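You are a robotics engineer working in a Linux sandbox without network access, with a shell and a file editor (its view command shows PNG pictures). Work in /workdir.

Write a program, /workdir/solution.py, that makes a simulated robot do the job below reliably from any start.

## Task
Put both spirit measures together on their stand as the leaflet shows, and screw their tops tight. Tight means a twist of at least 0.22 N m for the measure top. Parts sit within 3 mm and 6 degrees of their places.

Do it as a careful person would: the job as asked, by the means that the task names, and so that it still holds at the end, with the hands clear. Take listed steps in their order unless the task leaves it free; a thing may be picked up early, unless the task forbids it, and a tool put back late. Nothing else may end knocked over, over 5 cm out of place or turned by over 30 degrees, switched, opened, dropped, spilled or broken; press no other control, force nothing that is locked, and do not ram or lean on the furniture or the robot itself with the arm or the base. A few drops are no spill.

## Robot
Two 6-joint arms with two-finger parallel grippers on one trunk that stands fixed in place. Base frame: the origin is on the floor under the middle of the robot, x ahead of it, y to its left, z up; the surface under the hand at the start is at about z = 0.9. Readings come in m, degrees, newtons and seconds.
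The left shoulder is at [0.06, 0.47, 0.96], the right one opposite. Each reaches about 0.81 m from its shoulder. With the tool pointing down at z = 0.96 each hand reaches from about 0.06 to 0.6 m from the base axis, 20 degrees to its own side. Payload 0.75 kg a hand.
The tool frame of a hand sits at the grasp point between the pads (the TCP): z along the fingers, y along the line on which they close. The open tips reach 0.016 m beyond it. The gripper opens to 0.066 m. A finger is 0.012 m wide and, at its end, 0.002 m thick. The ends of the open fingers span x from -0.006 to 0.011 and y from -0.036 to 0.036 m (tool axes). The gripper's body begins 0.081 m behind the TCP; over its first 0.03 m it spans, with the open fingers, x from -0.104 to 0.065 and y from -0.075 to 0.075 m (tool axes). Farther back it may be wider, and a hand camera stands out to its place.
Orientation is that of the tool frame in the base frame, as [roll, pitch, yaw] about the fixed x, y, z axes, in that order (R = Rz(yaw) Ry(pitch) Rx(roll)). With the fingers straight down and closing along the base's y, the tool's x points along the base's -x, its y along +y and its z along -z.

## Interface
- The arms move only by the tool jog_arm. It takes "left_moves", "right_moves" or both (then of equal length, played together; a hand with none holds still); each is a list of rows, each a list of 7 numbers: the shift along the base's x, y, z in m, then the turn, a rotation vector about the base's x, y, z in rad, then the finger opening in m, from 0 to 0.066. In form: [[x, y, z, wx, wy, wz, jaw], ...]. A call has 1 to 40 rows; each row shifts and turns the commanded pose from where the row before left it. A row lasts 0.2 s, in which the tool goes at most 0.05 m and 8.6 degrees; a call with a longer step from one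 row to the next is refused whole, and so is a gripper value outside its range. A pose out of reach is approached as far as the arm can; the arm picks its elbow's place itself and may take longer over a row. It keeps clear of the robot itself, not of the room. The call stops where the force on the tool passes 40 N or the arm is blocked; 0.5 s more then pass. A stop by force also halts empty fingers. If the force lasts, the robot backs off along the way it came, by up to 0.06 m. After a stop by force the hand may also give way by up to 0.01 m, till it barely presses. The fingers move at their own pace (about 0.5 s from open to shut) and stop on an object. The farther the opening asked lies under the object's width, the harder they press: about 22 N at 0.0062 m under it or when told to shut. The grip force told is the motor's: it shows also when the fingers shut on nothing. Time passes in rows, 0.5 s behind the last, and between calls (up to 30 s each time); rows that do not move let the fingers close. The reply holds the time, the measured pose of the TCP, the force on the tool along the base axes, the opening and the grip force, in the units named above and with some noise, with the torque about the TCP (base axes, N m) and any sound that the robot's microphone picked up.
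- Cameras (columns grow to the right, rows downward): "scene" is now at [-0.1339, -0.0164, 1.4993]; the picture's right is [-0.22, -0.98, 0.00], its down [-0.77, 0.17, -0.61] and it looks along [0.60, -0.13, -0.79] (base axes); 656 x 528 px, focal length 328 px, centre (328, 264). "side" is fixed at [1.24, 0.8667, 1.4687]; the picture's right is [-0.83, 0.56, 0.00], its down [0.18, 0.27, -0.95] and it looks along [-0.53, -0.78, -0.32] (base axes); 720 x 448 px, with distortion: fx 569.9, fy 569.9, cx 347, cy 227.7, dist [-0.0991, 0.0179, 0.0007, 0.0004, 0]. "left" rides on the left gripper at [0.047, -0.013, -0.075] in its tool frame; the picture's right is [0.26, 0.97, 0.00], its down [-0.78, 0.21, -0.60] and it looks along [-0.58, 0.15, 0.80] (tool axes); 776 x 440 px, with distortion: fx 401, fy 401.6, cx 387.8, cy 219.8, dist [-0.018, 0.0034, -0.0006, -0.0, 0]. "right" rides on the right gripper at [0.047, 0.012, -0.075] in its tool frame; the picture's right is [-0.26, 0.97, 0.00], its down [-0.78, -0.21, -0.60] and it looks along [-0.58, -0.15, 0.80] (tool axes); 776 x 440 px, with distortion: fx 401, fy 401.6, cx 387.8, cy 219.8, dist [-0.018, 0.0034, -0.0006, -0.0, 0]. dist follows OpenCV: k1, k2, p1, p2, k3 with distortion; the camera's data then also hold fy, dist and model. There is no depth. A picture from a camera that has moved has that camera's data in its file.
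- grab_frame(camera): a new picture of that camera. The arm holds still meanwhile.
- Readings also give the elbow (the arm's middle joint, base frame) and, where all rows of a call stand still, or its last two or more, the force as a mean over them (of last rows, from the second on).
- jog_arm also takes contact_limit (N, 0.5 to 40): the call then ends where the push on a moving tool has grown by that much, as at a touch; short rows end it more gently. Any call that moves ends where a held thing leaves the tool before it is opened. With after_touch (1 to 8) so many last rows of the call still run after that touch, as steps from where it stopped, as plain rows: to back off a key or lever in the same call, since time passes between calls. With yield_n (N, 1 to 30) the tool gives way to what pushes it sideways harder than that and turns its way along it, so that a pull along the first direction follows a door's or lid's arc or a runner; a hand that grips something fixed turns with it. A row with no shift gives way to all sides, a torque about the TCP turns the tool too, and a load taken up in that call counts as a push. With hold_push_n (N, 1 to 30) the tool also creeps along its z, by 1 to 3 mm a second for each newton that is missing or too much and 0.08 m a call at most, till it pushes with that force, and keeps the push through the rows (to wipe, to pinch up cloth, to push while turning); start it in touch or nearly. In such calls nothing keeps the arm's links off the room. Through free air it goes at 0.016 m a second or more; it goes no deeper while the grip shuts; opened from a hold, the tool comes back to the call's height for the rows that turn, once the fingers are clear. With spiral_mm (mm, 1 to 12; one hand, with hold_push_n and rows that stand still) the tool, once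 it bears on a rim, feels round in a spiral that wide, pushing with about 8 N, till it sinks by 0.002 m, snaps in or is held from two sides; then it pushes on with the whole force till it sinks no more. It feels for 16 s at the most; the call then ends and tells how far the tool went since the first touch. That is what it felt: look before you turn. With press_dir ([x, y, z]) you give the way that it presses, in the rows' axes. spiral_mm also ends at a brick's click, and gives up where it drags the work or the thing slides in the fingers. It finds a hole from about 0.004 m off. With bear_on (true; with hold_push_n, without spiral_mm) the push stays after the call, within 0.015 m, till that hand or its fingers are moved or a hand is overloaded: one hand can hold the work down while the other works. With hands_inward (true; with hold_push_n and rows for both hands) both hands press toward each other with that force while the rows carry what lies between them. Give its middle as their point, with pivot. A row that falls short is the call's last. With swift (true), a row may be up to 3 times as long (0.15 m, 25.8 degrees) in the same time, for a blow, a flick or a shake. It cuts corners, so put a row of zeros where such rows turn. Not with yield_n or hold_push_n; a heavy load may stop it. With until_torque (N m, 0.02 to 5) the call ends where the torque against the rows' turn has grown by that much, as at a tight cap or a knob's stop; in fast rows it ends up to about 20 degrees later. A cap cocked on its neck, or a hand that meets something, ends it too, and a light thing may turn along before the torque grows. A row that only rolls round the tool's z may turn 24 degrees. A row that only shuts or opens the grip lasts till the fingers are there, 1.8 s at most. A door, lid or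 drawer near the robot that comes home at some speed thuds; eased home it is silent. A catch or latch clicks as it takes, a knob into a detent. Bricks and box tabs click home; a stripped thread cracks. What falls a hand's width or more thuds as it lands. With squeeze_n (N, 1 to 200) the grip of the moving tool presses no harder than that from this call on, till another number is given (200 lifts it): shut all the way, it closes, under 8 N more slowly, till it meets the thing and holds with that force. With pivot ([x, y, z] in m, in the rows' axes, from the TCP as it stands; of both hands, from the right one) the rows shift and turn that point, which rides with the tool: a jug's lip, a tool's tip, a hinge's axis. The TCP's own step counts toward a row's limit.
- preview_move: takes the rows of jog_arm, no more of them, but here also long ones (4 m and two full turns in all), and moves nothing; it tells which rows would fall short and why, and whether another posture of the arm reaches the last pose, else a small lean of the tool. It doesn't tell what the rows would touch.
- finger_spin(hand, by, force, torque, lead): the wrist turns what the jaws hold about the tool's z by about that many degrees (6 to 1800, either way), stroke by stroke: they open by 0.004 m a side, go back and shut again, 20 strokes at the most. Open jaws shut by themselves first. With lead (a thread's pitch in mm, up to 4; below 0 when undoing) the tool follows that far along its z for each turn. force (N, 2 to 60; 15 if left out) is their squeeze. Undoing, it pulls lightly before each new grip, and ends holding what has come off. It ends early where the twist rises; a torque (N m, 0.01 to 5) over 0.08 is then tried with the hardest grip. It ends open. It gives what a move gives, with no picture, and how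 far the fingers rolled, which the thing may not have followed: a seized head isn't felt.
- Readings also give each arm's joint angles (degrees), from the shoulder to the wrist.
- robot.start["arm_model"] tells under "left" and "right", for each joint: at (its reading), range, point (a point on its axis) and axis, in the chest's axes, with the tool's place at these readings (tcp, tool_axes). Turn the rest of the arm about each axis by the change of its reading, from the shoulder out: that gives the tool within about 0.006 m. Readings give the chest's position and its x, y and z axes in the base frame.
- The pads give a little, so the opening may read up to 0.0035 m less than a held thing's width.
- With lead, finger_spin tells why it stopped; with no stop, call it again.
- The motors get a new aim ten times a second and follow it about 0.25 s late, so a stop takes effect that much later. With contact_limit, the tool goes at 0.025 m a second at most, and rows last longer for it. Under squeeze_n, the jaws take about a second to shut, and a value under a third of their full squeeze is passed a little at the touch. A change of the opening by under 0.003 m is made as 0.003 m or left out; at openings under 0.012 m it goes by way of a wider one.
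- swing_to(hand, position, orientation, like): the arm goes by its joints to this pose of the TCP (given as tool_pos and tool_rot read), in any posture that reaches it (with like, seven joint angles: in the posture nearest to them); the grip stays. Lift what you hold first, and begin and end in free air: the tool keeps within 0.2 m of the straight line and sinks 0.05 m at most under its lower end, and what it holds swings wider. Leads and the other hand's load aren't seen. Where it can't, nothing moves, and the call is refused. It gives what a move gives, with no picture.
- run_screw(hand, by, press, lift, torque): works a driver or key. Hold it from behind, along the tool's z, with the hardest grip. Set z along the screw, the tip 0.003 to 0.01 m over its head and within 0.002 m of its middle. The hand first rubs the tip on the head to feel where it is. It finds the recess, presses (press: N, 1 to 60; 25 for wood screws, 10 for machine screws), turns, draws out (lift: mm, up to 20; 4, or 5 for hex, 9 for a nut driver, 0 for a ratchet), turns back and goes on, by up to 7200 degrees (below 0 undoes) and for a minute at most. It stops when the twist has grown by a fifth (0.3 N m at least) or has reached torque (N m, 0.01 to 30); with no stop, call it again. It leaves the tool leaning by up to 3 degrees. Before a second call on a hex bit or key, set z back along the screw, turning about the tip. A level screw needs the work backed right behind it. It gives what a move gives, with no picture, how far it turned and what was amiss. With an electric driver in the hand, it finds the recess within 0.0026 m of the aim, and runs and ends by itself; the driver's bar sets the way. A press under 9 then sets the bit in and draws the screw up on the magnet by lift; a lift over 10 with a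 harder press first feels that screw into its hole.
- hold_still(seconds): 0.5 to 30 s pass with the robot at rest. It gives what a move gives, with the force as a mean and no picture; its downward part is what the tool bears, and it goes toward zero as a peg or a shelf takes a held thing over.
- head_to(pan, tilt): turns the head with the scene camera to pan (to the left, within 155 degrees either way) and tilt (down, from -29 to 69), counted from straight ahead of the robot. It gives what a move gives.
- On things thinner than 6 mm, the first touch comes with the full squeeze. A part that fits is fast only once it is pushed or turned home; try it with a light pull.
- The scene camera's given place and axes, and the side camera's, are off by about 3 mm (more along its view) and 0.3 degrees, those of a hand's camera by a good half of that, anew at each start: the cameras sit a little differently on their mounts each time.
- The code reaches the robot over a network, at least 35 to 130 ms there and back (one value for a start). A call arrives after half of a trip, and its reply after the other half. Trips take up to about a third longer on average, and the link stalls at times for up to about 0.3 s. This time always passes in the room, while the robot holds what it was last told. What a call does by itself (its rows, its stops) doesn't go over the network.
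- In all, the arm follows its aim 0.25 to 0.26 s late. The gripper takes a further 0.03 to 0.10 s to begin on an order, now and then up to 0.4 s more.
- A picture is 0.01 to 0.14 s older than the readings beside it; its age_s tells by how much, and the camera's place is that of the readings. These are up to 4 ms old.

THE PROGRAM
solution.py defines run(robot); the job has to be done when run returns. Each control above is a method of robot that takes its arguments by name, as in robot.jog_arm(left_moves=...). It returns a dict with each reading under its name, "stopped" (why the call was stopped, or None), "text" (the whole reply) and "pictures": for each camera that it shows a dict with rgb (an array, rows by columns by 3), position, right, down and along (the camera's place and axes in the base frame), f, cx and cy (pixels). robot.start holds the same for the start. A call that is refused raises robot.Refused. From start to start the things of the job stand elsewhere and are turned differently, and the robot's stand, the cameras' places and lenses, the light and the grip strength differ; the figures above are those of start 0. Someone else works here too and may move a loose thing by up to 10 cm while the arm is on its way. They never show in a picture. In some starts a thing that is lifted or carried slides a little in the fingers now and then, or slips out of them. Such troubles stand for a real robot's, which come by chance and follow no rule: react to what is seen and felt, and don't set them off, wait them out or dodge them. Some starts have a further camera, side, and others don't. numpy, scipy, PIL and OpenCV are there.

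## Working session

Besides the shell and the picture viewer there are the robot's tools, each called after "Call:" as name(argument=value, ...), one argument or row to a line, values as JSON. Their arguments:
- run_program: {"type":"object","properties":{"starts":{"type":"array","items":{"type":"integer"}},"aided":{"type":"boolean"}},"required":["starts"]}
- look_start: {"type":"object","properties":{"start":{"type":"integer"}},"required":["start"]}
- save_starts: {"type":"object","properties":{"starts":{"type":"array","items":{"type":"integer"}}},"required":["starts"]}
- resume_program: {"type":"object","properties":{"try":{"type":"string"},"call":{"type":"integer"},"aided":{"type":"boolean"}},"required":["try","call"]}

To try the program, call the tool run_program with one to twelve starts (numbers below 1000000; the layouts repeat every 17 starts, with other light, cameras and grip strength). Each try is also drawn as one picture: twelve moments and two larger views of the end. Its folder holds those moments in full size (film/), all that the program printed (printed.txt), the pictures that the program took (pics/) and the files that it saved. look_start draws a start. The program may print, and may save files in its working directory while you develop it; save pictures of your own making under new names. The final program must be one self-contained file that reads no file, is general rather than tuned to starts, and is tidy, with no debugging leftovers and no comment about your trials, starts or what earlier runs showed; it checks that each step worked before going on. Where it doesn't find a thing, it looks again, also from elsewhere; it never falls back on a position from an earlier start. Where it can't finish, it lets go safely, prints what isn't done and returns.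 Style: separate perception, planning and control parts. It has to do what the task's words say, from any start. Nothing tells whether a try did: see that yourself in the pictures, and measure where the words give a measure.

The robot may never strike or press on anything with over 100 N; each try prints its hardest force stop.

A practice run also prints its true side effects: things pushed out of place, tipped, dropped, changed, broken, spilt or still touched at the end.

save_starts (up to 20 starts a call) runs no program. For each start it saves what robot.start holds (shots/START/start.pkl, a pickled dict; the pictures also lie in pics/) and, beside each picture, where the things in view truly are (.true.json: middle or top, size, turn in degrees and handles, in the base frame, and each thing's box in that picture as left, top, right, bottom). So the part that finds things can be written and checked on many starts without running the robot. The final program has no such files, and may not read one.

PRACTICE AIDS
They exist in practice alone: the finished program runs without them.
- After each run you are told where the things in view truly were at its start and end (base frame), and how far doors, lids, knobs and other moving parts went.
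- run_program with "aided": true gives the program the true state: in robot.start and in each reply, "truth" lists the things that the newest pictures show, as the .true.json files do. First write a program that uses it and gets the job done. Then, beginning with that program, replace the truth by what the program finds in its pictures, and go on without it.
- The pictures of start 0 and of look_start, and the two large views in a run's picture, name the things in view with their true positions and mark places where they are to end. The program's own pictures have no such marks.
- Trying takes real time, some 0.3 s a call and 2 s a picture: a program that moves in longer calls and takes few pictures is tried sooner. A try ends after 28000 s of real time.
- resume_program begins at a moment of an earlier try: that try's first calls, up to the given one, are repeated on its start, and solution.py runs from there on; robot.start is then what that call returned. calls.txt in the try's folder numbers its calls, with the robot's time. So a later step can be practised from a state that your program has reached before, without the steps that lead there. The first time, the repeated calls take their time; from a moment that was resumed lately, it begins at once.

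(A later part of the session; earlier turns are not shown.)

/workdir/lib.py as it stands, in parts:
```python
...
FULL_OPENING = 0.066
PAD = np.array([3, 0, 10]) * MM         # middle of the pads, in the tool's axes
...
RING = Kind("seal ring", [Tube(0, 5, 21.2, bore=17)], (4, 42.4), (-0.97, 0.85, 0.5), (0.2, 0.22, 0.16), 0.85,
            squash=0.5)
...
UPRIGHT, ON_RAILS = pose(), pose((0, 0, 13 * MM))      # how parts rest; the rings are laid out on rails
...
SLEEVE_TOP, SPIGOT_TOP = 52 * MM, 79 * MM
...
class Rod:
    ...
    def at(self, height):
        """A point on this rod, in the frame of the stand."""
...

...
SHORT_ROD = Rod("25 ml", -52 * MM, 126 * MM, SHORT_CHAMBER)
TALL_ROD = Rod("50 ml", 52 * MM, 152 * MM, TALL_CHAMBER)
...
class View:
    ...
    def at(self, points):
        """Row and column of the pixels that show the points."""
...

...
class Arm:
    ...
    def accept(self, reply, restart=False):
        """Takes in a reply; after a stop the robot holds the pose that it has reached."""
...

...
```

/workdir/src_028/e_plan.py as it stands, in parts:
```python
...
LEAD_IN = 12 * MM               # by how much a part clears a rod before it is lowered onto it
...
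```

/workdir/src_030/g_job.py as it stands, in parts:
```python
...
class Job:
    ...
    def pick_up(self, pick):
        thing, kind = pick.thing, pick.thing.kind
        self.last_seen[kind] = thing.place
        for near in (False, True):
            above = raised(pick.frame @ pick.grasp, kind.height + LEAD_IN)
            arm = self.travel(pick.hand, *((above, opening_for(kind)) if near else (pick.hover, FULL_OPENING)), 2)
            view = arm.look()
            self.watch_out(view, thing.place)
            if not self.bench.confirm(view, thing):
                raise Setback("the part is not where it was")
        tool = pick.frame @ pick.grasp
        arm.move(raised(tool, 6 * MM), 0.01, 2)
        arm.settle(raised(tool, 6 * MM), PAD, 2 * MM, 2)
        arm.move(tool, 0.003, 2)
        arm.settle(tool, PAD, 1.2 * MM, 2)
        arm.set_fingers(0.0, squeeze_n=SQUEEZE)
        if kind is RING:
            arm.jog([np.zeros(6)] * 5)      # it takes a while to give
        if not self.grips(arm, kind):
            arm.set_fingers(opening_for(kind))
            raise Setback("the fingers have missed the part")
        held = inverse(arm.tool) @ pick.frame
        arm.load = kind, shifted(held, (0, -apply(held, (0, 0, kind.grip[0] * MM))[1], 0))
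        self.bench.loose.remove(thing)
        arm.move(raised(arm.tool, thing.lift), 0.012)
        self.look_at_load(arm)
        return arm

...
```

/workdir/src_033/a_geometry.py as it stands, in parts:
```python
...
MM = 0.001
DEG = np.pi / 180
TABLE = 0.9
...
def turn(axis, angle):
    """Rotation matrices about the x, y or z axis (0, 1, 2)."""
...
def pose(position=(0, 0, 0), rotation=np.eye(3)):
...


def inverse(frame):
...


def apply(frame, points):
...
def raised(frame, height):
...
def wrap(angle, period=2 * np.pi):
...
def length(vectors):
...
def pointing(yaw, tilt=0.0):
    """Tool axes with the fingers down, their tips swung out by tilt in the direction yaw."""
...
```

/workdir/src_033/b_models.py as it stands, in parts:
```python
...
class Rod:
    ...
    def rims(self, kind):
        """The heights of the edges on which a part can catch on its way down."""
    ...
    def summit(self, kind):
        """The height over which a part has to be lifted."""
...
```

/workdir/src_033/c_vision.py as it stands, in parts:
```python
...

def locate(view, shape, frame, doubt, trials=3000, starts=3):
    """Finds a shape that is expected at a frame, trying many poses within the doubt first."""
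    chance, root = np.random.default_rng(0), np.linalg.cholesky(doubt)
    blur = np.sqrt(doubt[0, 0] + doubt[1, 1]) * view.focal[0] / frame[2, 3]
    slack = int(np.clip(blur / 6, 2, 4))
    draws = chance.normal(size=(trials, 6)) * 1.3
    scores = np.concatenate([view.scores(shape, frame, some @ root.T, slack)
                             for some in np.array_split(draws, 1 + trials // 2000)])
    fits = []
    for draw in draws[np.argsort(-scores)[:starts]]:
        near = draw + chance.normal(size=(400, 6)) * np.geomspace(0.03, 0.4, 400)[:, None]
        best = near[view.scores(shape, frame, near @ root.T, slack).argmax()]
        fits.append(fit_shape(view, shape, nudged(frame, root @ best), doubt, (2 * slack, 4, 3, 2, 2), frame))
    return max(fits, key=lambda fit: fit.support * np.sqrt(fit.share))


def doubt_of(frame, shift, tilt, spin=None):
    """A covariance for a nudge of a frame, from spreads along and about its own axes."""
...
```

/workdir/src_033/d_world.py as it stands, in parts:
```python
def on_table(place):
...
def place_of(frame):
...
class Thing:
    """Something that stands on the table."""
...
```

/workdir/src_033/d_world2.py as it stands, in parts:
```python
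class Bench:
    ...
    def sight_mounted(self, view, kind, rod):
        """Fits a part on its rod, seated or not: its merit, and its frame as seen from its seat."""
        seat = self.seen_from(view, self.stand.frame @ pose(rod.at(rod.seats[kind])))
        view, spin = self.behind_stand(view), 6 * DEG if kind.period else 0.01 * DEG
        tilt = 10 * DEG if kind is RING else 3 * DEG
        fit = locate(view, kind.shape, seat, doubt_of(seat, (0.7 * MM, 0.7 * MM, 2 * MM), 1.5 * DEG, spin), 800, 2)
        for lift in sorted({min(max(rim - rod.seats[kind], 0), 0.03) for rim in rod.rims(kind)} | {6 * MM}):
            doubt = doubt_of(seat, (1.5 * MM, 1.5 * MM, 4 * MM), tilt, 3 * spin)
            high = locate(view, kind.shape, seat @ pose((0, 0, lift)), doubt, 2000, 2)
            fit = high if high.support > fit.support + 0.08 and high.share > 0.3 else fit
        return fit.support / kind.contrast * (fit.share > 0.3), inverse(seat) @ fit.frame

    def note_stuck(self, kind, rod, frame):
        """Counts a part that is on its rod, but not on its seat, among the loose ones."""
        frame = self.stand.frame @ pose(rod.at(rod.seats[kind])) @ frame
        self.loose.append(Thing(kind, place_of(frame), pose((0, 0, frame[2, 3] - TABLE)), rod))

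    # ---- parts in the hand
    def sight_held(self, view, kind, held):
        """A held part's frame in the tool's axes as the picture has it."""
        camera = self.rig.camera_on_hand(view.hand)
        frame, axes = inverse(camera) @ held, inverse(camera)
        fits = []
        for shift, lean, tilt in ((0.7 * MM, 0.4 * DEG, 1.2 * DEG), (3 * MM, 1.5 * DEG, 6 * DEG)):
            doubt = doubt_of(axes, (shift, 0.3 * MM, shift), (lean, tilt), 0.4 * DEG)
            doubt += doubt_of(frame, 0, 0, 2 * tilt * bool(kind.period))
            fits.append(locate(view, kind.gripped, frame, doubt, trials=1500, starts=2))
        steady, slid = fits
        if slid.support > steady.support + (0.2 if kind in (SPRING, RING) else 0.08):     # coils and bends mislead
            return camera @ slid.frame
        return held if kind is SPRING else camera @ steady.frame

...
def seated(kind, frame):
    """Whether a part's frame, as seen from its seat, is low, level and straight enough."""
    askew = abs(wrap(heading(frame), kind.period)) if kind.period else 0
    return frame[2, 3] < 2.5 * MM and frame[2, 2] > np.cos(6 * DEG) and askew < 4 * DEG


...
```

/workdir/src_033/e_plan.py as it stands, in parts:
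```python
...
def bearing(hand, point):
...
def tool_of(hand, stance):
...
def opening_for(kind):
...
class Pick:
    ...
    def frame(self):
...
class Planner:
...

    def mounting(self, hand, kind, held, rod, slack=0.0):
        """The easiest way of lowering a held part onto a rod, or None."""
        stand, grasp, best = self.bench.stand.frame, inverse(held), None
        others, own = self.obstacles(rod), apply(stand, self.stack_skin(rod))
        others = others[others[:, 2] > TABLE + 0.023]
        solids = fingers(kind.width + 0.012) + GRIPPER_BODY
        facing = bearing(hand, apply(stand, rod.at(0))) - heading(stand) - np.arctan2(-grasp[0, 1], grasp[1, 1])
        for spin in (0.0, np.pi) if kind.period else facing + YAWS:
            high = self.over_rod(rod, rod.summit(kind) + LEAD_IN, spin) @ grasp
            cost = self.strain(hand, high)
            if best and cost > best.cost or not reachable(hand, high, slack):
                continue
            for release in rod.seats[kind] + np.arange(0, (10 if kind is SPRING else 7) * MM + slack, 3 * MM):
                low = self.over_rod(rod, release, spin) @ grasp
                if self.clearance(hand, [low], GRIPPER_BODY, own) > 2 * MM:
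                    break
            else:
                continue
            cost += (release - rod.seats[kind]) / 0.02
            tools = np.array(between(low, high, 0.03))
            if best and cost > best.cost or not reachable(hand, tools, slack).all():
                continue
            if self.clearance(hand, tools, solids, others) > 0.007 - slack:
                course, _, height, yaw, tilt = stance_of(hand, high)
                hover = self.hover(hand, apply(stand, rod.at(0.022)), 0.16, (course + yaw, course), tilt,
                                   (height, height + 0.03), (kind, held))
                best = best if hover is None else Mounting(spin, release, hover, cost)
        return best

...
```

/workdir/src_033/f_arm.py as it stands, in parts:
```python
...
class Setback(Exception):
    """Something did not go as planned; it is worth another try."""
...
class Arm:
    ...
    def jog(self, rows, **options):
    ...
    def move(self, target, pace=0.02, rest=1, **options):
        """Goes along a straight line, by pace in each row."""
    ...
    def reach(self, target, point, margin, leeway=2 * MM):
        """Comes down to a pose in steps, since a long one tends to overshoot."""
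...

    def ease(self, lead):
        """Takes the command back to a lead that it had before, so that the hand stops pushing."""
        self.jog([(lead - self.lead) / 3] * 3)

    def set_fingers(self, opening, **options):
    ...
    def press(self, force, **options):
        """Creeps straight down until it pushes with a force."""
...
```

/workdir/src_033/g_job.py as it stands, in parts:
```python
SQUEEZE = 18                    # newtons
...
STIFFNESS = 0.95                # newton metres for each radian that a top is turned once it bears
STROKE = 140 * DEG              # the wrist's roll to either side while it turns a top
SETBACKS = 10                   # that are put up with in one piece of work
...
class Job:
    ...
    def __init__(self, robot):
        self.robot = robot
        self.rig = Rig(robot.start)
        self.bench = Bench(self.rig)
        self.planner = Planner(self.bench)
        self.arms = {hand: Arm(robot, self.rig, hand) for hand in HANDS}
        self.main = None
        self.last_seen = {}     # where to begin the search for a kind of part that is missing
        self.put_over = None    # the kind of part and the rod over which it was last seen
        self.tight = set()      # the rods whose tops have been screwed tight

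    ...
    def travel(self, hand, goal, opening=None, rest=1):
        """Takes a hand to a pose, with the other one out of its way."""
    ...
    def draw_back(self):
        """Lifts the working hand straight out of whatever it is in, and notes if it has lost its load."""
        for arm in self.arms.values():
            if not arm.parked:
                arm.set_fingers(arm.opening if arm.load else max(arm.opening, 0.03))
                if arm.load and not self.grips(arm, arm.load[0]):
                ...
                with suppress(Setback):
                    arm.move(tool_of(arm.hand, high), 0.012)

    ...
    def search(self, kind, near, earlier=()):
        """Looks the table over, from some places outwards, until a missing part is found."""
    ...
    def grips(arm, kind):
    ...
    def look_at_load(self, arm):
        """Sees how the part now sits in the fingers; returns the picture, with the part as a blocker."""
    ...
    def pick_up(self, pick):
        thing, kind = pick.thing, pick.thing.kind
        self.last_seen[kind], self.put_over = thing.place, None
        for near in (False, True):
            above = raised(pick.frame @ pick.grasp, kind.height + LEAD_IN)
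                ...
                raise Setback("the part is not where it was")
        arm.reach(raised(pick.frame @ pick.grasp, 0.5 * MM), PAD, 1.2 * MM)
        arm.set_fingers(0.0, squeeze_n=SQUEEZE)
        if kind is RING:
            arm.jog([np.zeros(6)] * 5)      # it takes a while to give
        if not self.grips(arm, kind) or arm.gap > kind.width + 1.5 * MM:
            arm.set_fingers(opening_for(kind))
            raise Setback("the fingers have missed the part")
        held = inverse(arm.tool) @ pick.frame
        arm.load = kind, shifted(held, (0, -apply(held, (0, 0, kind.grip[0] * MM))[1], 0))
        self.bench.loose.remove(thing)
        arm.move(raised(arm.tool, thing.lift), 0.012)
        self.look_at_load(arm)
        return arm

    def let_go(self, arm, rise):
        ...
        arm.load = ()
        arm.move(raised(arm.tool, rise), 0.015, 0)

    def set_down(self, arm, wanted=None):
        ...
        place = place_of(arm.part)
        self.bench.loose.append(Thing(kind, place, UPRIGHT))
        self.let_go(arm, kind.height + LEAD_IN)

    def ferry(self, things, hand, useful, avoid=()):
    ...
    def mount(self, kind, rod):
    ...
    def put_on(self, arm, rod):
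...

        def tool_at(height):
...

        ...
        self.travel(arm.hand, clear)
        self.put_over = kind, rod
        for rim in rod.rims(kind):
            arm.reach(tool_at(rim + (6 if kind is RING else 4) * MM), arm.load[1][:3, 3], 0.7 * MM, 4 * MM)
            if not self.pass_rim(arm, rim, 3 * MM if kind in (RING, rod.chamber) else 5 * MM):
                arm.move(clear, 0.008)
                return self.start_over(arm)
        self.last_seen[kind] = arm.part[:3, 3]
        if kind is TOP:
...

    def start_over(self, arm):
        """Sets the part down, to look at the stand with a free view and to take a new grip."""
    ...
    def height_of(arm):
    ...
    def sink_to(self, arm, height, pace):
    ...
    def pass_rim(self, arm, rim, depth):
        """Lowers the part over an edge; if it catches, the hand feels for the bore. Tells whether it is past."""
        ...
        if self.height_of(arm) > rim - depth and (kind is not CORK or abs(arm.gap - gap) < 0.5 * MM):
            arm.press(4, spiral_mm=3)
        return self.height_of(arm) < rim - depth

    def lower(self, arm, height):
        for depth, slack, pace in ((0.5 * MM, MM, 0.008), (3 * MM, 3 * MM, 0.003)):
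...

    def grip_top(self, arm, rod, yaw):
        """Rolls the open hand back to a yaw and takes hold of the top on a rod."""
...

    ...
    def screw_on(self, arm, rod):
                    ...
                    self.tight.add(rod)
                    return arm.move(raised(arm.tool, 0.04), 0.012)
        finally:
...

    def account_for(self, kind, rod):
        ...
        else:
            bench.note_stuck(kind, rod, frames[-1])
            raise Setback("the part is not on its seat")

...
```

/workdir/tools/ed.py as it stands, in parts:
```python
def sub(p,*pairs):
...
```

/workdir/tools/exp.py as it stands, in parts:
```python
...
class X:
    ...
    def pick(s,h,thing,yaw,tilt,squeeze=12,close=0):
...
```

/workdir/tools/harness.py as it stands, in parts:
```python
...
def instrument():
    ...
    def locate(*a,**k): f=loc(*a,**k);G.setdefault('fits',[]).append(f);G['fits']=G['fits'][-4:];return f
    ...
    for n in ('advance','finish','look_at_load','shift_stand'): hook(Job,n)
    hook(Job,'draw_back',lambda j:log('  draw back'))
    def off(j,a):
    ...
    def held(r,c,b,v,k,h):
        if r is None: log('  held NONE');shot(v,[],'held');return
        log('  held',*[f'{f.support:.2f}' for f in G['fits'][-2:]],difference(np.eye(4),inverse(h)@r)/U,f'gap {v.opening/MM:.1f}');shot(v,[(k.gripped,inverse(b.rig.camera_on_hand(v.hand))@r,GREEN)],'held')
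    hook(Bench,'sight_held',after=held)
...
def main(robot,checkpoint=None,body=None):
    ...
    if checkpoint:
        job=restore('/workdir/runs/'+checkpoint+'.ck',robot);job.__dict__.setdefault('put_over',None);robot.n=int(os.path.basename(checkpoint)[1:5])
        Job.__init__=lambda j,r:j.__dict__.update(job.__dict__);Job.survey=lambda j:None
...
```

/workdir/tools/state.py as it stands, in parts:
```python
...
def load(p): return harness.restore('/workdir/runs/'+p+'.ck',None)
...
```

View /tmp/m.png

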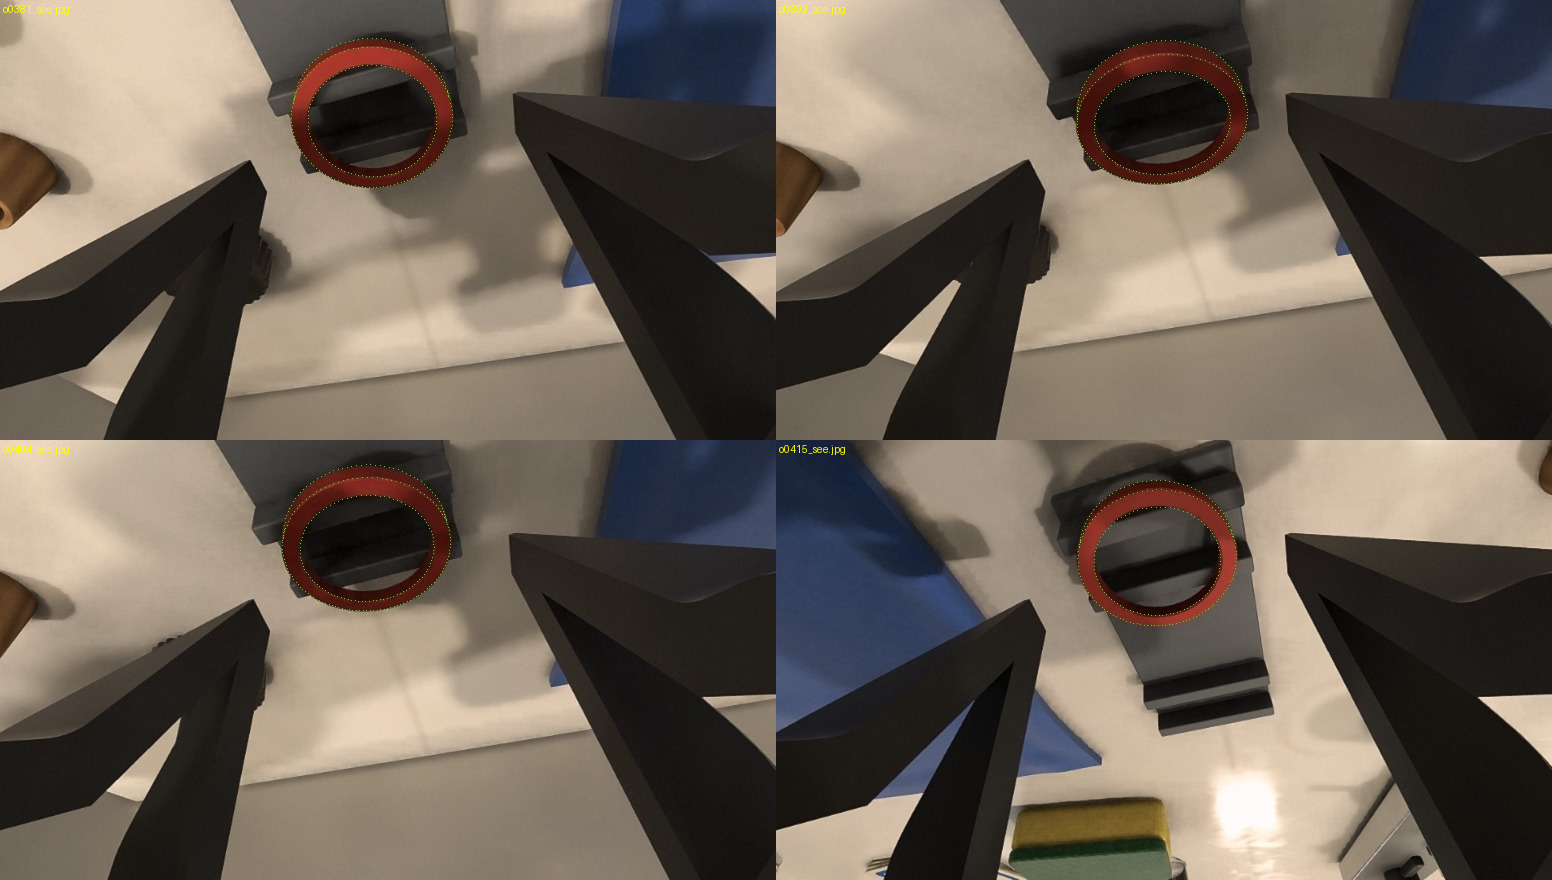

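```bash
cd /workdir; f(){ echo "--- $1"; awk -v a=$2 -v b=$3 '$1>=a && $1<=b' runs/034_start$1/log.txt | cut -c1-170; }; f 146 536 575; f 154 160 200; f 154 722 742; f 155 572 590; f 144 255 277
```

```text
--- 146
 536  1117   see 0.94 [ 0.6  0.2 -0.2] 
 538  1120   reach 2 [-0.1 -0.7  0.3]
 541  1124   held 0.69 0.66 [ 0.9 -0.7  1.2  1.5 -1.4  0. ] gap 22.7
 543  1129   held 0.70 0.71 [ 0.3  0.1 -0.2  0.7 -0.5  0. ] gap 22.7
 543  1129   stand 2mm sup 0.60 share 0.52 off 0.7 yaw -0.2
 546  1136   reach 2 [0.3 0.6 0.9]
 547  1138   rim 150 [-0.6  0.3  4.9] -> [-1.3 -0.2 -9.7]
 548  1139   let go [ -1.8  -0.3 127.4] gap 22.7
 552  1146   stand 2mm sup 0.62 share 0.95 off 0.7 yaw -0.1
 552  1146   seat 0.93 [-0.5 -0.9 -0.9 -4.6 -4.3  0. ] [([0.326, -0.069, 1.037], 92.0, 0)]
 554  1149   stand 2mm sup 0.61 share 0.87 off 0.3 yaw -0.1
 554  1149   seat 0.98 [ 0.  -0.5 -1.2 -0.2 -6.6 -0. ] [([0.326, -0.069, 1.037], 92.0, 0)]
 554  1149 !! Setback advance the part is not on its seat
 554  1149   draw back
 556  1152 pick cork collar right [331.6 -69.2] [ 0. 10.]
 558  1156   see 0.87 [-0.3  0.3  0.7] 
 560  1158   see 0.83 [0.1 0.5 1.1] 
 562  1162   reach 2 [-0.4  1.1 -1.4]
 565  1166   held 0.73 0.81 [ 1.5 -0.1  1.1 -2.   3.8  0.1] gap 22.7
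 567  1168   held 0.72 0.73 [ 0.1 -0.1  0.  -0.7 -0.2 -0. ] gap 22.7
 567  1168   stand 2mm sup 0.52 share 0.51 off 0.5 yaw -0.2
 571  1174   reach 3 [0.  0.3 0.3]
 572  1176   rim 150 [-0.3  0.   4.3] -> [-1.1 -0.2 -7.9]
 573  1178   let go [ -1.1  -0.  127.5] gap 22.7
--- 154
 161   348   held 0.56 0.68 [-2.2  0.8  2.1  0.9  1.2 -1.2] gap 24.2
 163   357   held 0.66 0.67 [-0.1  0.1  0.2 -0.4 -0.6  0.3] gap 24.2
 163   357   stand 2mm sup 0.86 share 0.33 off 0.8 yaw 0.1
 167   366   reach 3 [ 0.3  0.6 -0.5]
 168   368   rim 152 [-0.6  0.2  3.5] -> [-0.7  1.1 -8.4]
 174   376   reach 6 [-0.  -0.5 -2.4]
 176   384   ~ 6s dz -6.7 stopped in row 2 (right hand): it sank and bears again, or is held from two sides; the commanded pose is now t ['the right tool went since the f
 176   384   rim 52 [0.5 0.  1.6] -> [-1.6 -0.7 -7.8]
 177   386   let go [-2.7  0.7 22.9] gap 23.1
 181   393   stand 2mm sup 0.80 share 0.93 off 0.4 yaw -0.0
 181   393   seat 1.16 [  0.8  -0.   -0.4   0.4  -0.9 -19. ] [([0.384, -0.234, 0.928], -115.0, 0)]
 183   396   stand 2mm sup 0.83 share 1.00 off 0.9 yaw 0.1
 183   396   seat 1.19 [  0.5  -0.3  -0.8   0.2   0.3 -18.3] [([0.384, -0.234, 0.928], -115.0, 0)]
 183   396 !! Setback advance the part is not on its seat
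 183   396   draw back
 185   399 pick push bar right [ 390.  -227.2] [-6.1 35. ]
 187   402   see 1.01 (0.37) (0.55) [-1.2 -0.7  1.4] 
 189   404   see 1.01 (0.25) (0.32) [-1.5 -0.3  1.8] 
 191   408   reach 2 [ 0.4 -0.5  0.8]
 194   413   held 0.61 0.65 [ 0.5 -0.7  1.9  0.  -0.4 -1.8] gap 23.1
 196   418   held 0.58 0.66 [-0.4  0.2 -0.7  1.9  2.2 -1.1] gap 23.1
 196   418   stand 2mm sup 0.83 share 0.37 off 1.5 yaw -0.2
 200   427   reach 3 [-0.4  0.5 -2.1]
--- 154
 723  1476   held 0.73 0.73 [ 0.8 -0.6  1.3 -0.1 -2.3  0. ] gap 23.5
 725  1483   held 0.73 0.73 [-0.   0.   0.   0.1  0.1 -0. ] gap 23.5
 725  1483   stand 2mm sup 0.52 share 0.60 off 2.0 yaw 0.6
 730  1490   reach 4 [ 0.3  0.4 -0.2]
 731  1493   rim 150 [-0.4  0.3  3.8] -> [-0.3 -1.3 -4.2]
 734  1501   held 0.30 0.45 [ 2.9  0.  -1.2 -3.4  9.6 -0.4] gap 22.9
 736  1504   let go z 2.2 gap 22.9
 738  1507   down [ 370.9 -330.3]
 740  1510   stand 2mm sup 0.69 share 0.98 off 1.6 yaw 0.8
 740  1510 !! Setback put_on the part could not be put on as it was held
 740  1510   draw back
 742  1513 pick cork collar right [ 370.9 -330.3] [ 0. 10.]
--- 155
 578  1194   reach 7 [-0.4  0.   0.4]
 579  1196   rim 176 [-0.  -0.4  4.4] -> [-0.3  0.2 -4.4]
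 582  1203   held 0.47 0.68 [-0.6 -0.3 -0.   0.5 18.8  1.7] gap 23.0
 584  1207   let go z 5.0 gap 23.0
 586  1209   down [ 290.7 -167.8]
 588  1214   stand 2mm sup 0.72 share 0.98 off 0.5 yaw -0.0
 588  1214 !! Setback put_on the part could not be put on as it was held
 588  1214   draw back
 590  1216 pick cork collar right [ 290.7 -167.8] [ 0. 30.]
--- 144
 256   498   reach 6 [ 0.2  0.3 -1.1]
 257   500   rim 152 [ 0.3 -0.2  2.9] -> [ 1.4 -1.  -6.9]
 264   509   reach 7 [ 0.4 -0.2 -1.3]
 266   523   ~ 12s dz -1.7 stopped in row 2 (right hand): it sank and bears again, or is held from two sides; the commanded pose is now t ['the right tool went since the 
 266   523   rim 52 [-0.2 -0.4  2.7] -> [ 5.6 -3.3 -3.1]
 269   531   held 0.55 0.59 [ 0. -0.  0. -0.  0. -0.] gap 17.7
 271   535   let go z -0.4 gap 17.7
 273   537   down [ 330.5 -230.9]
 275   540   stand 2mm sup 0.77 share 0.97 off 0.6 yaw -0.0
 275   540 !! Setback put_on the part could not be put on as it was held
 275   540   draw back
 277   542 pick spring right [ 330.5 -230.9] [15.1 35. ]
```

```bash
cd /workdir; cat /tmp/rims.py | head -40; python /tmp/rims.py 034 | cut -c1-400; awk '$1>=273 && $1<=302' runs/034_start152/log.txt | cut -c1-170
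```

```text
import re,glob,sys,collections
D=collections.defaultdict(list)
for f in sorted(glob.glob('runs/%s_start*/log.txt'%sys.argv[1])):
    kind=None;gap=None;sp=''
    for l in open(f):
        m=re.search(r'== (.*) \d\d ml',l)
        if m: kind=m[1]
        m=re.search(r'held .* gap ([\d.]+)',l)
        if m: gap=float(m[1])
        if '~' in l and 'rolled' not in l: sp='S'
        m=re.search(r'rim (\d+) \[(.*)\] -> \[(.*)\]',l)
        if m:
            a,b=[list(map(float,m[i].split())) for i in (2,3)];D[kind+(' sleeve' if m[1]=='52' else '')].append(f"{a[2]:.0f}>{b[2]:.1f}{sp}");sp=''
        m=re.search(r'let go \[.*gap ([\d.]+)',l)
        if m and abs(float(m[1])-gap)>.45 and kind!='seal ring': D[kind][-1]+=f'(g{float(m[1])-gap:+.1f})'
for k,v in D.items(): print(k,' '.join(v))
push bar 4>-9.8 4>-12.5 4>-8.3 4>-8.0 5>-6.6 4>-11.4 4>-7.0 4>-8.8 5>-8.4 4>-8.7 5>-6.8 4>-7.7 3>-8.8 7>-10.7 4>-9.0 1>-8.5 2>-5.6 6>-7.7 6>-8.9 6>-9.0 0>-5.7 5>-10.8 4>-8.4(g-1.1) 2>-9.8 7>-12.1 5>-11.6
push bar sleeve 3>-7.4 2>-7.1 0>-7.7 4>-6.4 1>-10.2S 4>-6.7 4>-29.6S 3>-6.6 3>-7.4 5>-8.1 1>-14.5S 5>-7.2 4>-7.8 4>-8.9 4>-3.2S 4>-7.7 2>-12.9S 3>-29.0S 3>-29.5S 3>-8.9 2>-14.2S 5>-7.6 2>-7.8S 4>-7.0 2>-10.4S 2>-7.4
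spring 2>-7.6 3>-6.9 5>-11.1 5>-8.9 1>-9.3 5>-11.4 4>-8.9 0>-9.2 2>-8.4 4>-8.3 6>-10.3 5>-9.1 3>-10.9 7>-11.8(g-0.7) 7>-7.5 5>-10.0 5>-9.3 3>-9.7 4>-7.5 5>-8.5 6>-9.7 3>-8.3 3>-9.2
spring sleeve 3>-5.7 3>-3.1S 2>-6.8 5>-20.5S 6>-12.2S 0>-18.8S 4>-7.6 2>-5.5 1>-7.3 4>-8.4 1>-6.5 3>-6.5 6>-10.3 6>-19.0S 2>-7.3 0>-7.3 3>-9.4 2>-6.7 5>-8.7 3>-7.9 4>-17.7S 3>-8.4 3>-9.4
valve body 5>-11.4 3>-8.8 4>-9.2 4>-9.5 3>-8.0 4>-8.2 5>-9.1 4>-75.2S 5>-9.9 4>-9.6 4>-6.5 4>-8.7 4>-12.2 5>-76.8S 4>-73.4S 6>-8.1 1>-5.6 3>-6.5 4>-6.9 6>-7.3 5>-8.2 3>-8.8
seal ring 6>-6.8 5>-3.1 5>-5.5 6>-4.8 6>-6.4 8>-6.2 4>-6.4 4>-6.0 4>-5.3 3>-5.4 3>-6.2 6>-8.7 6>-6.6 8>-7.5 5>-3.3 4>-7.3 6>-6.2 6>-6.0 7>-7.6 7>-8.3 6>-3.8
plunger 3>-8.0 3>-8.4 4>-6.7 4>-9.1 6>-10.2 1>-6.2 4>-9.6 4>-7.3 4>-9.9 4>-71.6S 3>-5.9 3>-6.6 6>-46.4S 5>-6.6 5>-7.9 5>-8.1 4>-46.6S 4>-10.2 4>-5.1 6>-9.1
short chamber 4>-7.4 6>-5.8 4>-8.0S 4>-5.6 4>-5.4 6>-6.1 4>-7.0 2>-7.9S 1>-6.0 2>-5.1
tall chamber 2>-6.5 2>-6.1 5>-6.5 2>-6.6 5>-6.1 2>-6.1 3>-6.3 2>-6.3 3>-6.4 3>-6.0
measure top 6>-9.2 4>-9.1 4>-8.7 4>-8.6 8>-7.2 4>-8.7 3>-9.6 6>-8.9 5>-8.4 6>-9.0 1>-8.4 4>-6.8 3>-8.3S 3>-7.2 0>-8.2 4>-9.6 1>-6.1 6>-9.4 5>-12.5S 4>-13.7S
cork collar 4>-9.6S 5>-7.5 4>-7.6 6>-7.9 5>-9.7 4>-7.9 4>-9.7(g-0.5) 5>-8.2 4>-7.7 3>-6.0 5>-9.2 5>-8.7 4>-9.1 3>-7.1 4>-22.6S 3>-5.9 4>-6.8 4>-4.2 4>-9.0 4>-22.7S(g-0.9) 6>-9.1 4>-4.4 5>-7.7
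 273   558   stand 2mm sup 0.62 share 0.95 off 0.2 yaw -0.1
 273   558   seat 0.87 [-0.4 -0.2  0.4  0.7  0.9  0. ] [([0.377, -0.208, 0.966], -179.0, 0)]
 273   558 == seal ring 25 ml
 273   558 pick seal ring right [ 406.2 -369.7] [82.6 10. ]
 275   564   see 1.04 [-0.2  0.2  0.6] 
 277   566   see 0.95 [-0.   0.1  0.8] 
 280   570   reach 3 [-1.1 -0.  -1.4]
 284   576   held 0.67 0.73 [ 1.9  0.6  0.1 -0.1 -1.5  0.7] gap 19.4
 286   584   held 0.59 0.67 [ 0.4 -0.1 -0.3  0.1 -1.9  0.3] gap 19.4
 286   584   stand 2mm sup 0.65 share 0.46 off 0.3 yaw -0.1
 289   590   reach 2 [-0.1 -0.5 -0.9]
 290   592   rim 79 [ 0.5 -0.1  5.1] -> [-0.8  1.5 -3.3]
 292   595   let go [-1.7  1.7 70.6] gap 41.3
 296   602   stand 2mm sup 0.69 share 0.94 off 0.3 yaw -0.1
 296   602   seat 1.05 [  0.1   0.6   6.2 -11.7 -10.4  -0. ] [([0.378, -0.103, 0.975], -130.0, 15)]
 298   605   stand 2mm sup 0.66 share 0.86 off 0.8 yaw -0.4
 298   605   seat 1.04 [ -0.1   0.9   6.1 -11.5 -10.3  -0. ] [([0.378, -0.103, 0.975], -130.0, 15)]
 298   605 !! Setback advance the part is not on its seat
 298   605   draw back
 300   607 pick seal ring right [ 375.7 -101.5] [ 0. 10.]
 302   612   see 0.59 [-2.3 -1.6 -0.7] [([0.378, -0.103, 0.975], -130.0, 15)]
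 302   612 !! Setback pick_up the part is not where it was
 302   612   draw back
```

```bash
cd /workdir; grep -l 'gone from the fingers\|left the tool' runs/*/log.txt | wc -l; ls -d runs/* | wc -l; grep -H 'gone from the fingers\|left the tool' runs/*/log.txt | cut -c1-150 | sed 's#runs/##;s#/log.txt##' | head -30; cat runs/034_start144/calls.txt | head -5 | cut -c1-250; ls runs/034_start144 | grep -v '^o0\|^c0' | head; cat tools/rec.py | head -40
```

```text
9
93
017_start8: 292     0 !! Setback look_at_load the part is gone from the fingers
017_start8: 306     0 !! Setback look_at_load the part is gone from the fingers
017_start8: 318     0 !! Setback look_at_load the part is gone from the fingers
017_start8: 330     0 !! Setback look_at_load the part is gone from the fingers
017_start8: 344     0 !! Setback look_at_load the part is gone from the fingers
019_start8: 289   578 !! Setback pick_up stopped in row 4 (right hand): the held thing left the tool; the commanded pose is now the measu
028_start102:  81   186 !! Setback pick_up stopped in row 4 (right hand): the held thing left the tool; the commanded pose is now the mea
028_start102: 163   341 !! Setback drag stopped in row 6 (right hand): the held thing left the tool; the commanded pose is now the measur
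028_start105: 215   457 !! Setback drag stopped in row 7 (right hand): the held thing left the tool; the commanded pose is now the measur
028_start108:  78   193 !! Setback drag stopped in row 7 (right hand): the held thing left the tool; the commanded pose is now the measur
028_start111:  89   208 !! Setback drag stopped in row 13 (right hand): the held thing left the tool; the commanded pose is now the measu
028_start111: 147   301 !! Setback drag stopped in row 10 (right hand): the held thing left the tool; the commanded pose is now the measu
030_start132: 167   354 !! stop stopped in row 8 (right hand): the held thing left the tool; the commanded pose is now the measured 
030_start132: 181   382 !! stop stopped in row 8 (right hand): the held thing left the tool; the commanded pose is now the measured 
030_start132: 193   410 !! stop stopped in row 11 (right hand): the held thing left the tool; the commanded pose is now the measured
030_start143: 424   887 !! stop stopped in row 2 (right hand): the held thing left the tool; the commanded pose is now the measured 
034_start149: 134   294 !! stop stopped in row 12 (right hand): the held thing left the tool; the commanded pose is now the measured
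034_start149: 144   316 !! stop stopped in row 14 (right hand): the held thing left the tool; the commanded pose is now the measured
1 5.4 s jog_arm
2 10.2 s jog_arm
3 11.3 s head_to
4 11.4 s grab_frame
5 24.4 s jog_arm
calls.txt
film
film.png
log.txt
pics
printed.txt
rec.pkl
solution.py
import pickle,time
class Rec:
    """Records every call and reply to rec.pkl."""
    def __init__(s,robot):
        s._r=robot;s.start=robot.start;s.Refused=robot.Refused;s._f=open('rec.pkl','wb');s.n=0;s.last=robot.start;s.clock=0;s.note('start',{},robot.start)
    def note(s,*a): pickle.dump(a,s._f);s._f.flush()
    def __getattr__(s,name):
        def call(**kw):
            s.n+=1
            try: r=getattr(s._r,name)(**kw)
            except s.Refused as e: s.note(name,kw,str(e));raise
            s.note(name,kw,r);s.last=r;s.clock=r.get('clock',s.clock);return r
        return call
def load(d):
    out=[]
    with open(d+'/rec.pkl','rb') as f:
        while True:
            try: out.append(pickle.load(f))
            except (EOFError,pickle.UnpicklingError): return out
def say(*a):
    with open('log.txt','a') as f: print(*a,file=f)
```

```bash
cd /workdir; awk '$1>=410 && $1<=440' runs/030_start143/log.txt | cut -c1-170; echo; awk '$1>=70 && $1<=100' runs/028_start102/log.txt | cut -c1-170; echo; grep -H ' held ' runs/03[04]*/log.txt | python -c "
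import sys,re
import numpy as np
for l in sys.stdin:
    m=re.search(r'held ([\d.]+) ([\d.]+) \[(.*)\]',l)
    if m:
        v=np.array(list(map(float,m[3].split())))
        if np.abs(v[:3]).max()>3.5 or np.abs(v[3:]).max()>7: print(l[5:150].rstrip())
" | head -40; df -h /workdir | tail -1
```

```text
 412   865   rim 79 [ 0.8 -0.7  0.5] -> [-1.9  0.6 -4.9]
 413   866   let go [-1.9  1.5 69.8] gap 41.2
 417   873   stand 2mm sup 0.64 share 0.90 off 0.6 yaw -0.1
 417   873   seat 0.98 [ 0.   0.2  0.4 -0.6 -0.4  0. ] [([0.356, -0.088, 0.969], 52.0, 0)]
 417   873 == seal ring 50 ml
 417   873 pick seal ring right [ 477.1 -435.4] [-87.6  10. ]
 419   879   see 0.84 [-0.3  1.1  0.5] 
 421   882   see 0.86 [0.2 0.3 0.1] 
 424   887 !! stop stopped in row 2 (right hand): the held thing left the tool; the commanded pose is now the measured 
 427   890   held 0.59 0.58 [ 0.6  0.2 -0.3 -0.  -1.2  0.3] gap 19.2
 429   896   held 0.59 0.67 [ 1.7 -0.2 -2.3 -0.1 -1.8  0.3] gap 19.2
 429   896   stand 2mm sup 0.67 share 0.22 off 0.9 yaw 0.0
 432   903   rim 79 [ 0.2 -0.2  8.9] -> [ 0.5  0.5 -7.9]
 433   904   let go [ 0.1  0.7 68.6] gap 41.2
 437   909   stand 2mm sup 0.61 share 0.98 off 0.5 yaw 0.0
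 437   909   seat 0.93 [ 0.7  0.4 -0.4 -0.8 -0.4  0. ] [([0.326, -0.189, 0.969], 47.0, 0)]
 437   909 == plunger 25 ml
 437   909 pick plunger left [386.2 241.1] [ 0. 35.]
 440   918   see 0.83 (0.52) [ 0.1 -0.1 -0.2] 

  71   171   down [ 250.6 -180.1]
  71   171 pick measure top right [ 324.1 -195.8] [ 0. 10.]
  73   174   see 0.78 [-0.8 -0.7  0.9] 
  81   186 !! Setback pick_up stopped in row 4 (right hand): the held thing left the tool; the commanded pose is now the measured one
  81   186   draw back
  83   190 ?? search measure top
  85   192    found after 1 [(array([ 451.2, -675.9,    0. ]), [1.0, 0.0]), (array([ 323.6, -197. ,    0. ]), [1.0, 0.0])]
  85   192 pick measure top right [ 323.6 -197. ] [ 0. 10.]
  87   198   see 0.76 [-0.1 -0.3  0.5] 
  93   206   held 0.49 0.50 [ 0.9  0.   0.6 -0.1 -0.2 -0. ] gap 42.2
  95   209   held 0.49 0.56 [-0.9 -0.1 -1.1 -0.1  3.3  0. ] gap 42.2
  97   212   let go z 1.1 gap 42.2
  99   214   down [ 269.6 -250.5]
  99   214 drag to [ 360.  -130.   281.8]

030_start132/log.txt: 299   627   held 0.53 0.66 [ 2.5 -0.1 -0.9  0.9 -8.2  0.2] gap 17.7
030_start134/log.txt: 339   650   held 0.53 0.63 [ 4.  -0.3 -2.8  0.2 -4.7  0. ] gap 18.2
030_start135/log.txt: 156   338   held 0.55 0.64 [  1.5  -0.1   1.   -0.6 -12.3  -0.2] gap 17.9
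030_start137/log.txt: 203   419   held 0.57 0.65 [  3.2   0.    0.2  -0.1 -11.2   0.1] gap 18.2
030_start137/log.txt: 245   506   held 0.57 0.66 [  4.4  -0.3  -2.2   0.  -11.9  -0.1] gap 17.8
030_start137/log.txt: 313   630   held 0.28 0.36 [ -1.6  -1.    6.7   0.8 -14.1   0.2] gap 37.6
030_start138/log.txt: 147   305   held 0.60 0.70 [ 3.8  0.1 -1.1 -0.2 -6.2 -0. ] gap 18.2
030_start142/log.txt: 212   458   held 0.41 0.69 [  4.4  -1.8   1.4  -0.8  -0.8 -16.9] gap 23.2
030_start143/log.txt: 334   723   held 0.45 0.63 [ 0.4 -0.  -1.2  0.  10.5  0. ] gap 17.6
030_start143/log.txt: 404   852   held 0.52 0.68 [ 1.9 -0.2 -5.   0.5  4.   0.7] gap 19.2
034_start148/log.txt: 404   760   held 0.54 0.63 [-1.3 -0.4  1.9  0.6  7.2  0.2] gap 13.0
034_start148/log.txt: 622  1238   held 0.55 0.78 [-0.3 -0.5  3.7  4.9 -2.5  0.8] gap 23.7
034_start151/log.txt:  58   156   held 0.47 0.61 [  0.5   0.6   3.3   6.1 -10.3   2.4] gap 23.5
034_start151/log.txt: 572  1076   held 0.47 0.71 [-3.7  0.2  0.8  0.7 -0.4  0.1] gap 31.1
034_start154/log.txt: 734  1501   held 0.30 0.45 [ 2.9  0.  -1.2 -3.4  9.6 -0.4] gap 22.9
034_start155/log.txt: 389   757   held 0.33 0.57 [ 1.6  0.2 -7.5  0.  -1.6  0. ] gap 39.4
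034_start155/log.txt: 582  1203   held 0.47 0.68 [-0.6 -0.3 -0.   0.5 18.8  1.7] gap 23.0
/dev/vda        252G   13G   70G  15% /
```

```bash
cd /workdir; cp -r src src_034; cat > /tmp/e1.py <<'EOF'
import sys; sys.path.insert(0,'tools')
from ed import sub
sub('src/f_arm.py',
('''    def ease(self, lead):''','''    def rise_to(self, target, pace=0.012):
        """Goes up to a pose, and again if the soft joints have left it short."""
        for _ in range(3):
            self.move(target, pace)
            if self.tool[2, 3] > target[2, 3] - 5 * MM:
                break

    def ease(self, lead):'''))
sub('src/g_job.py',
('''                    arm.move(tool_of(arm.hand, high), 0.012)''','''                    arm.rise_to(tool_of(arm.hand, high))'''),
('''        self.last_seen[kind], self.put_over = thing.place, None
''','''        self.last_seen[kind] = thing.place
        self.put_over = (kind, thing.rod) if thing.rod else None
'''),
('''        arm.reach(raised(pick.frame @ pick.grasp, 0.5 * MM), PAD, 1.2 * MM)
        arm.set_fingers(0.0, squeeze_n=SQUEEZE)
        if kind is RING:
            arm.jog([np.zeros(6)] * 5)      # it takes a while to give
        if not self.grips(arm, kind) or arm.gap > kind.width + 1.5 * MM:
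            arm.set_fingers(opening_for(kind))
            raise Setback("the fingers have missed the part")
''','''        if not any(self.close_on(arm, kind, raised(pick.frame @ pick.grasp, rise)) for rise in (0.5 * MM, 2.5 * MM)):
            raise Setback("the fingers have missed the part")
'''),
('''        arm.move(raised(arm.tool, thing.lift), 0.012)
        self.look_at_load(arm)
        return arm
''','''        arm.rise_to(raised(arm.tool, thing.lift))
        self.look_at_load(arm)
        return arm

    def close_on(self, arm, kind, tool):
        """Grips a part; if the fingers meet nothing or something wider, they open again."""
        arm.reach(tool, PAD, 1.2 * MM)
        arm.set_fingers(0.0, squeeze_n=SQUEEZE)
        if kind is RING:
            arm.jog([np.zeros(6)] * 5)      # it takes a while to give
        if self.grips(arm, kind) and arm.gap < kind.width + 1.5 * MM:
            return True
        arm.set_fingers(opening_for(kind))
        return False
'''),
('''        arm.move(raised(arm.tool, rise), 0.015, 0)''','''        arm.rise_to(raised(arm.tool, rise), 0.015)'''),
('''        self.bench.loose.append(Thing(kind, place, UPRIGHT))
''','''        self.bench.loose.append(Thing(kind, place, UPRIGHT))
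        self.put_over = None
'''),
('''        self.put_over = kind, rod
        for rim in rod.rims(kind):
            arm.reach(tool_at(rim + (6 if kind is RING else 4) * MM), arm.load[1][:3, 3], 0.7 * MM, 4 * MM)
            if not self.pass_rim(arm, rim, 3 * MM if kind in (RING, rod.chamber) else 5 * MM):
                arm.move(clear, 0.008)
                return self.start_over(arm)
''','''        self.put_over, self.tamped = (kind, rod), False
        if kind is RING:    # it turns round again in the grip once the rod is inside it
            arm.move(tool_at(SPIGOT_TOP + LEAD_IN), 0.01, 2)
            self.look_at_load(arm)
        for rim in rod.rims(kind):
            arm.reach(tool_at(rim + (6 if kind is RING else 4) * MM), arm.load[1][:3, 3], 0.7 * MM, 4 * MM)
            if not self.pass_rim(arm, rim, {RING: 4 * MM, rod.chamber: 3 * MM}.get(kind, 5 * MM)):
                arm.rise_to(tool_at(rod.summit(kind) + LEAD_IN), 0.008)
                return self.start_over(arm)
'''),
('''            arm.press(4, spiral_mm=3)
        return''','''            arm.press(4, spiral_mm=3)
            if self.height_of(arm) > rim - depth:
                self.sink_to(arm, rim - 9 * MM, 0.003)
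        return'''),
('''    def grip_top(self''','''    def tamp(self, rod, frame):
        """Pushes a ring that has wedged on the spigot level, with a finger on its high side."""
        tool = self.planner.on_ring(self.main, rod, frame)
        arm = self.travel(self.main, raised(tool, rod.tip - SPIGOT_TOP), TAMP_OPENING)
        arm.reach(tool, PAD * (1, 1, 1.6), 0.7 * MM)
        arm.press(2)
        arm.rise_to(raised(tool, rod.tip - SPIGOT_TOP))

    def grip_top(self'''),
('''                    return arm.move(raised(arm.tool, 0.04), 0.012)''','''                    return arm.rise_to(raised(arm.tool, 0.04))'''),
('''        else:
            bench.note_stuck(''','''        elif kind is RING and frames[-1][2, 3] < 12 * MM and not self.tamped:
            self.tamped = True
            self.tamp(rod, frames[-1])
        else:
            bench.note_stuck('''),
('''        self.tight = set() ''','''        self.tamped = False     # whether it has been pushed down since
        self.tight = set() '''),
('''STROKE = ''','''TAMP_OPENING = 35.5 * MM        # at which the fingertips come down on a ring
STROKE = '''),
)
sub('src/e_plan.py',
('''    def mounting(self, hand, kind''','''    def on_ring(self, hand, rod, frame):
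        """The tool's pose just over a tilted ring, with one fingertip over its high side."""
        point = apply(self.bench.stand.frame, rod.at(SPIGOT_TOP + 0.026))
        course, (x, y) = bearing(hand, point), self.bench.stand.frame[:2, :2] @ frame[:2, 2]
        return pose(point, pointing(course + wrap(np.arctan2(-x, y) - course, np.pi)))

    def mounting(self, hand, kind'''))
sub('src/d_world2.py',
('''        tilt = 10 * DEG if kind is RING else 3 * DEG
        fit = locate(view, kind.shape, seat, doubt_of(seat, (0.7 * MM, 0.7 * MM, 2 * MM), 1.5 * DEG, spin), 800, 2)
        for lift in sorted({min(max(rim - rod.seats[kind], 0), 0.03) for rim in rod.rims(kind)} | {6 * MM}):
            doubt = doubt_of(seat, (1.5 * MM, 1.5 * MM, 4 * MM), tilt, 3 * spin)
            high = locate(view, kind.shape, seat @ pose((0, 0, lift)), doubt, 2000, 2)
            fit = high if high.support > fit.support + 0.08 and high.share > 0.3 else fit
''','''        fit = locate(view, kind.shape, seat, doubt_of(seat, (0.7 * MM, 0.7 * MM, 2 * MM), 1.5 * DEG, spin), 800, 2)
        lifts = {min(max(rim - rod.seats[kind], 0), 0.03) for rim in rod.rims(kind)} | {6 * MM}
        angles = np.arange(0, kind.period, 30 * DEG) if kind.period and fit.support < 0.85 * kind.contrast else [0]
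        doubt = doubt_of(seat, (1.5 * MM, 1.5 * MM, 4 * MM), 10 * DEG if kind is RING else 3 * DEG, 3 * spin)
        other = max((locate(view, kind.shape, seat @ pose((0, 0, lift), turn(2, angle)), doubt, 2000, 2)
                     for lift in lifts for angle in angles), key=lambda fit: fit.support * (fit.share > 0.3))
        if other.support > fit.support + 0.08 and other.share > 0.3:
            fit = other
'''),
('''        self.loose.append(Thing(kind, place_of(frame), pose((0, 0, frame[2, 3] - TABLE)), rod))
''','''        place, level = place_of(frame), frame[2, 2] > np.cos(6 * DEG)
        rest = pose((0, 0, frame[2, 3] - TABLE)) if level else inverse(on_table(place)) @ frame
        self.loose.append(Thing(kind, place, rest, rod))
'''),
('''        frame, axes = inverse(camera) @ held, inverse(camera)
''','''        frame, axes = inverse(camera) @ held, inverse(camera)
        shape = kind.shape if view.opening > 0.8 * kind.width else kind.gripped
'''),
('''locate(view, kind.gripped, frame''','''locate(view, shape, frame'''),
('''    return frame[2, 3] < 2.5 * MM and frame[2, 2] > np.cos(6 * DEG) and askew < 4 * DEG''',
 '''    high_side = frame[2, 3] + length(frame[:2, 2]) * kind.girth / 2
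    return frame[2, 3] < 2.5 * MM and high_side < 3.5 * MM and askew < 4 * DEG'''),
)
EOF
python /tmp/e1.py; sh tools/build.sh; grep -n 'def pointing' -A6 src/a_geometry.py; grep -n 'def wrap' -A4 src/a_geometry.py; grep -n 'def heading' -A4 src/a_geometry.py
grep -H ' seat ' runs/034*/log.txt | python -c "
import sys,re
import numpy as np
for l in sys.stdin:
    m=re.search(r'seat ([\d.]+) \[([^\]]*)\]',l)
    v=np.array(list(map(float,m[2].split())))
    if (v[2]+np.radians(np.hypot(v[3],v[4]))*21>2.5 or float(m[1])<.72) and '151' not in l[:18]: print(l[5:150].rstrip())
"
```

```text
111:def pointing(yaw, tilt=0.0):
112-    """Tool axes with the fingers down, their tips swung out by tilt in the direction yaw."""
113-    return turn(2, yaw) @ turn(1, np.pi - tilt)
114-
115-
116-class Tube:
117-    """An upright cylinder or cone, with or without a bore."""
77:def wrap(angle, period=2 * np.pi):
78-    return (angle + period / 2) % period - period / 2
79-
80-
81-def heading(frame):
81:def heading(frame):
82-    return np.arctan2(frame[1, 0], frame[0, 0])
83-
84-
85-def length(vectors):
034_start144/log.txt: 303   586   seat 1.03 [ 0.5  2.   2.4 -3.7  3.9  0. ] [([0.41, -0.162, 0.943], 12.0, 0)]
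034_start146/log.txt: 184   395   seat 0.97 [-0.3  1.   1.6  3.8  0.5  0. ] [([0.324, -0.071, 0.943], -137.0, 0)]
034_start150/log.txt: 173   363   seat 1.05 [-0.1 -0.7  4.   2.3 -6.8  0. ] [([0.358, -0.084, 0.943], 158.0, 0)]
034_start150/log.txt: 242   509   seat 1.06 [-0.2  0.1  1.2  4.5 -1.6  0. ] [([0.347, -0.186, 0.943], -138.0, 0)]
034_start150/log.txt: 441   882   seat 0.96 [-0.3 -0.1  2.   2.9  1.1  0. ] [([0.347, -0.186, 0.989], -7.0, 0)]
034_start152/log.txt: 296   602   seat 1.05 [  0.1   0.6   6.2 -11.7 -10.4  -0. ] [([0.378, -0.103, 0.975], -130.0, 15)]
034_start152/log.txt: 298   605   seat 1.04 [ -0.1   0.9   6.1 -11.5 -10.3  -0. ] [([0.378, -0.103, 0.975], -130.0, 15)]
034_start153/log.txt: 165   335   seat 1.07 [-0.3 -0.1  1.6  5.2  2.6  0. ] [([0.363, -0.088, 0.943], -57.0, 0)]
034_start155/log.txt: 163   346   seat 1.00 [0.1 0.4 0.8 4.5 2.2 0. ] [([0.394, -0.111, 0.943], -134.0, 0)]
```

```bash
cd /workdir; sed -i 's/frames\[-1\]\[2, 3\] < 12 \* MM and not/frames[-1][2, 3] < 10 * MM and not/' src/g_job.py; sh tools/build.sh; sed -i "s/job.__dict__.setdefault('put_over',None)/job.__dict__.setdefault('put_over',None);job.__dict__.setdefault('tamped',False)/; s/shot(v,\[(k.gripped,inverse/shot(v,[(k.shape if v.opening>.8*k.width else k.gripped,inverse/" tools/harness.py
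sed -i "s/^    hook(Job,'draw_back'/    hook(Job,'tamp',lambda j,r,f:log('!! tamp'))\n    hook(Job,'close_on',after=lambda r,c,j,a,k,t:r or log('!! close missed'))\n    hook(Job,'draw_back'/" tools/harness.py
cat > solution.py <<'EOF'
import os; os.environ['OMP_NUM_THREADS']=os.environ['OPENBLAS_NUM_THREADS']='1'
import sys; sys.path[:0]=['/workdir','/workdir/tools']
import harness,lib
from lib import *
lib.cv2.setNumThreads(1)
def body(j):
    a=j.arms['right'];a.load=();a.accept(j.robot.start,restart=True);a.opening=FULL_OPENING
    j.put_over=(RING,SHORT_ROD)
    j.mount(RING,SHORT_ROD);j.mount(RING,TALL_ROD)
def run(robot): harness.main(robot,'034_start152/c0284p',body)
EOF
```

```text
(no output)
```

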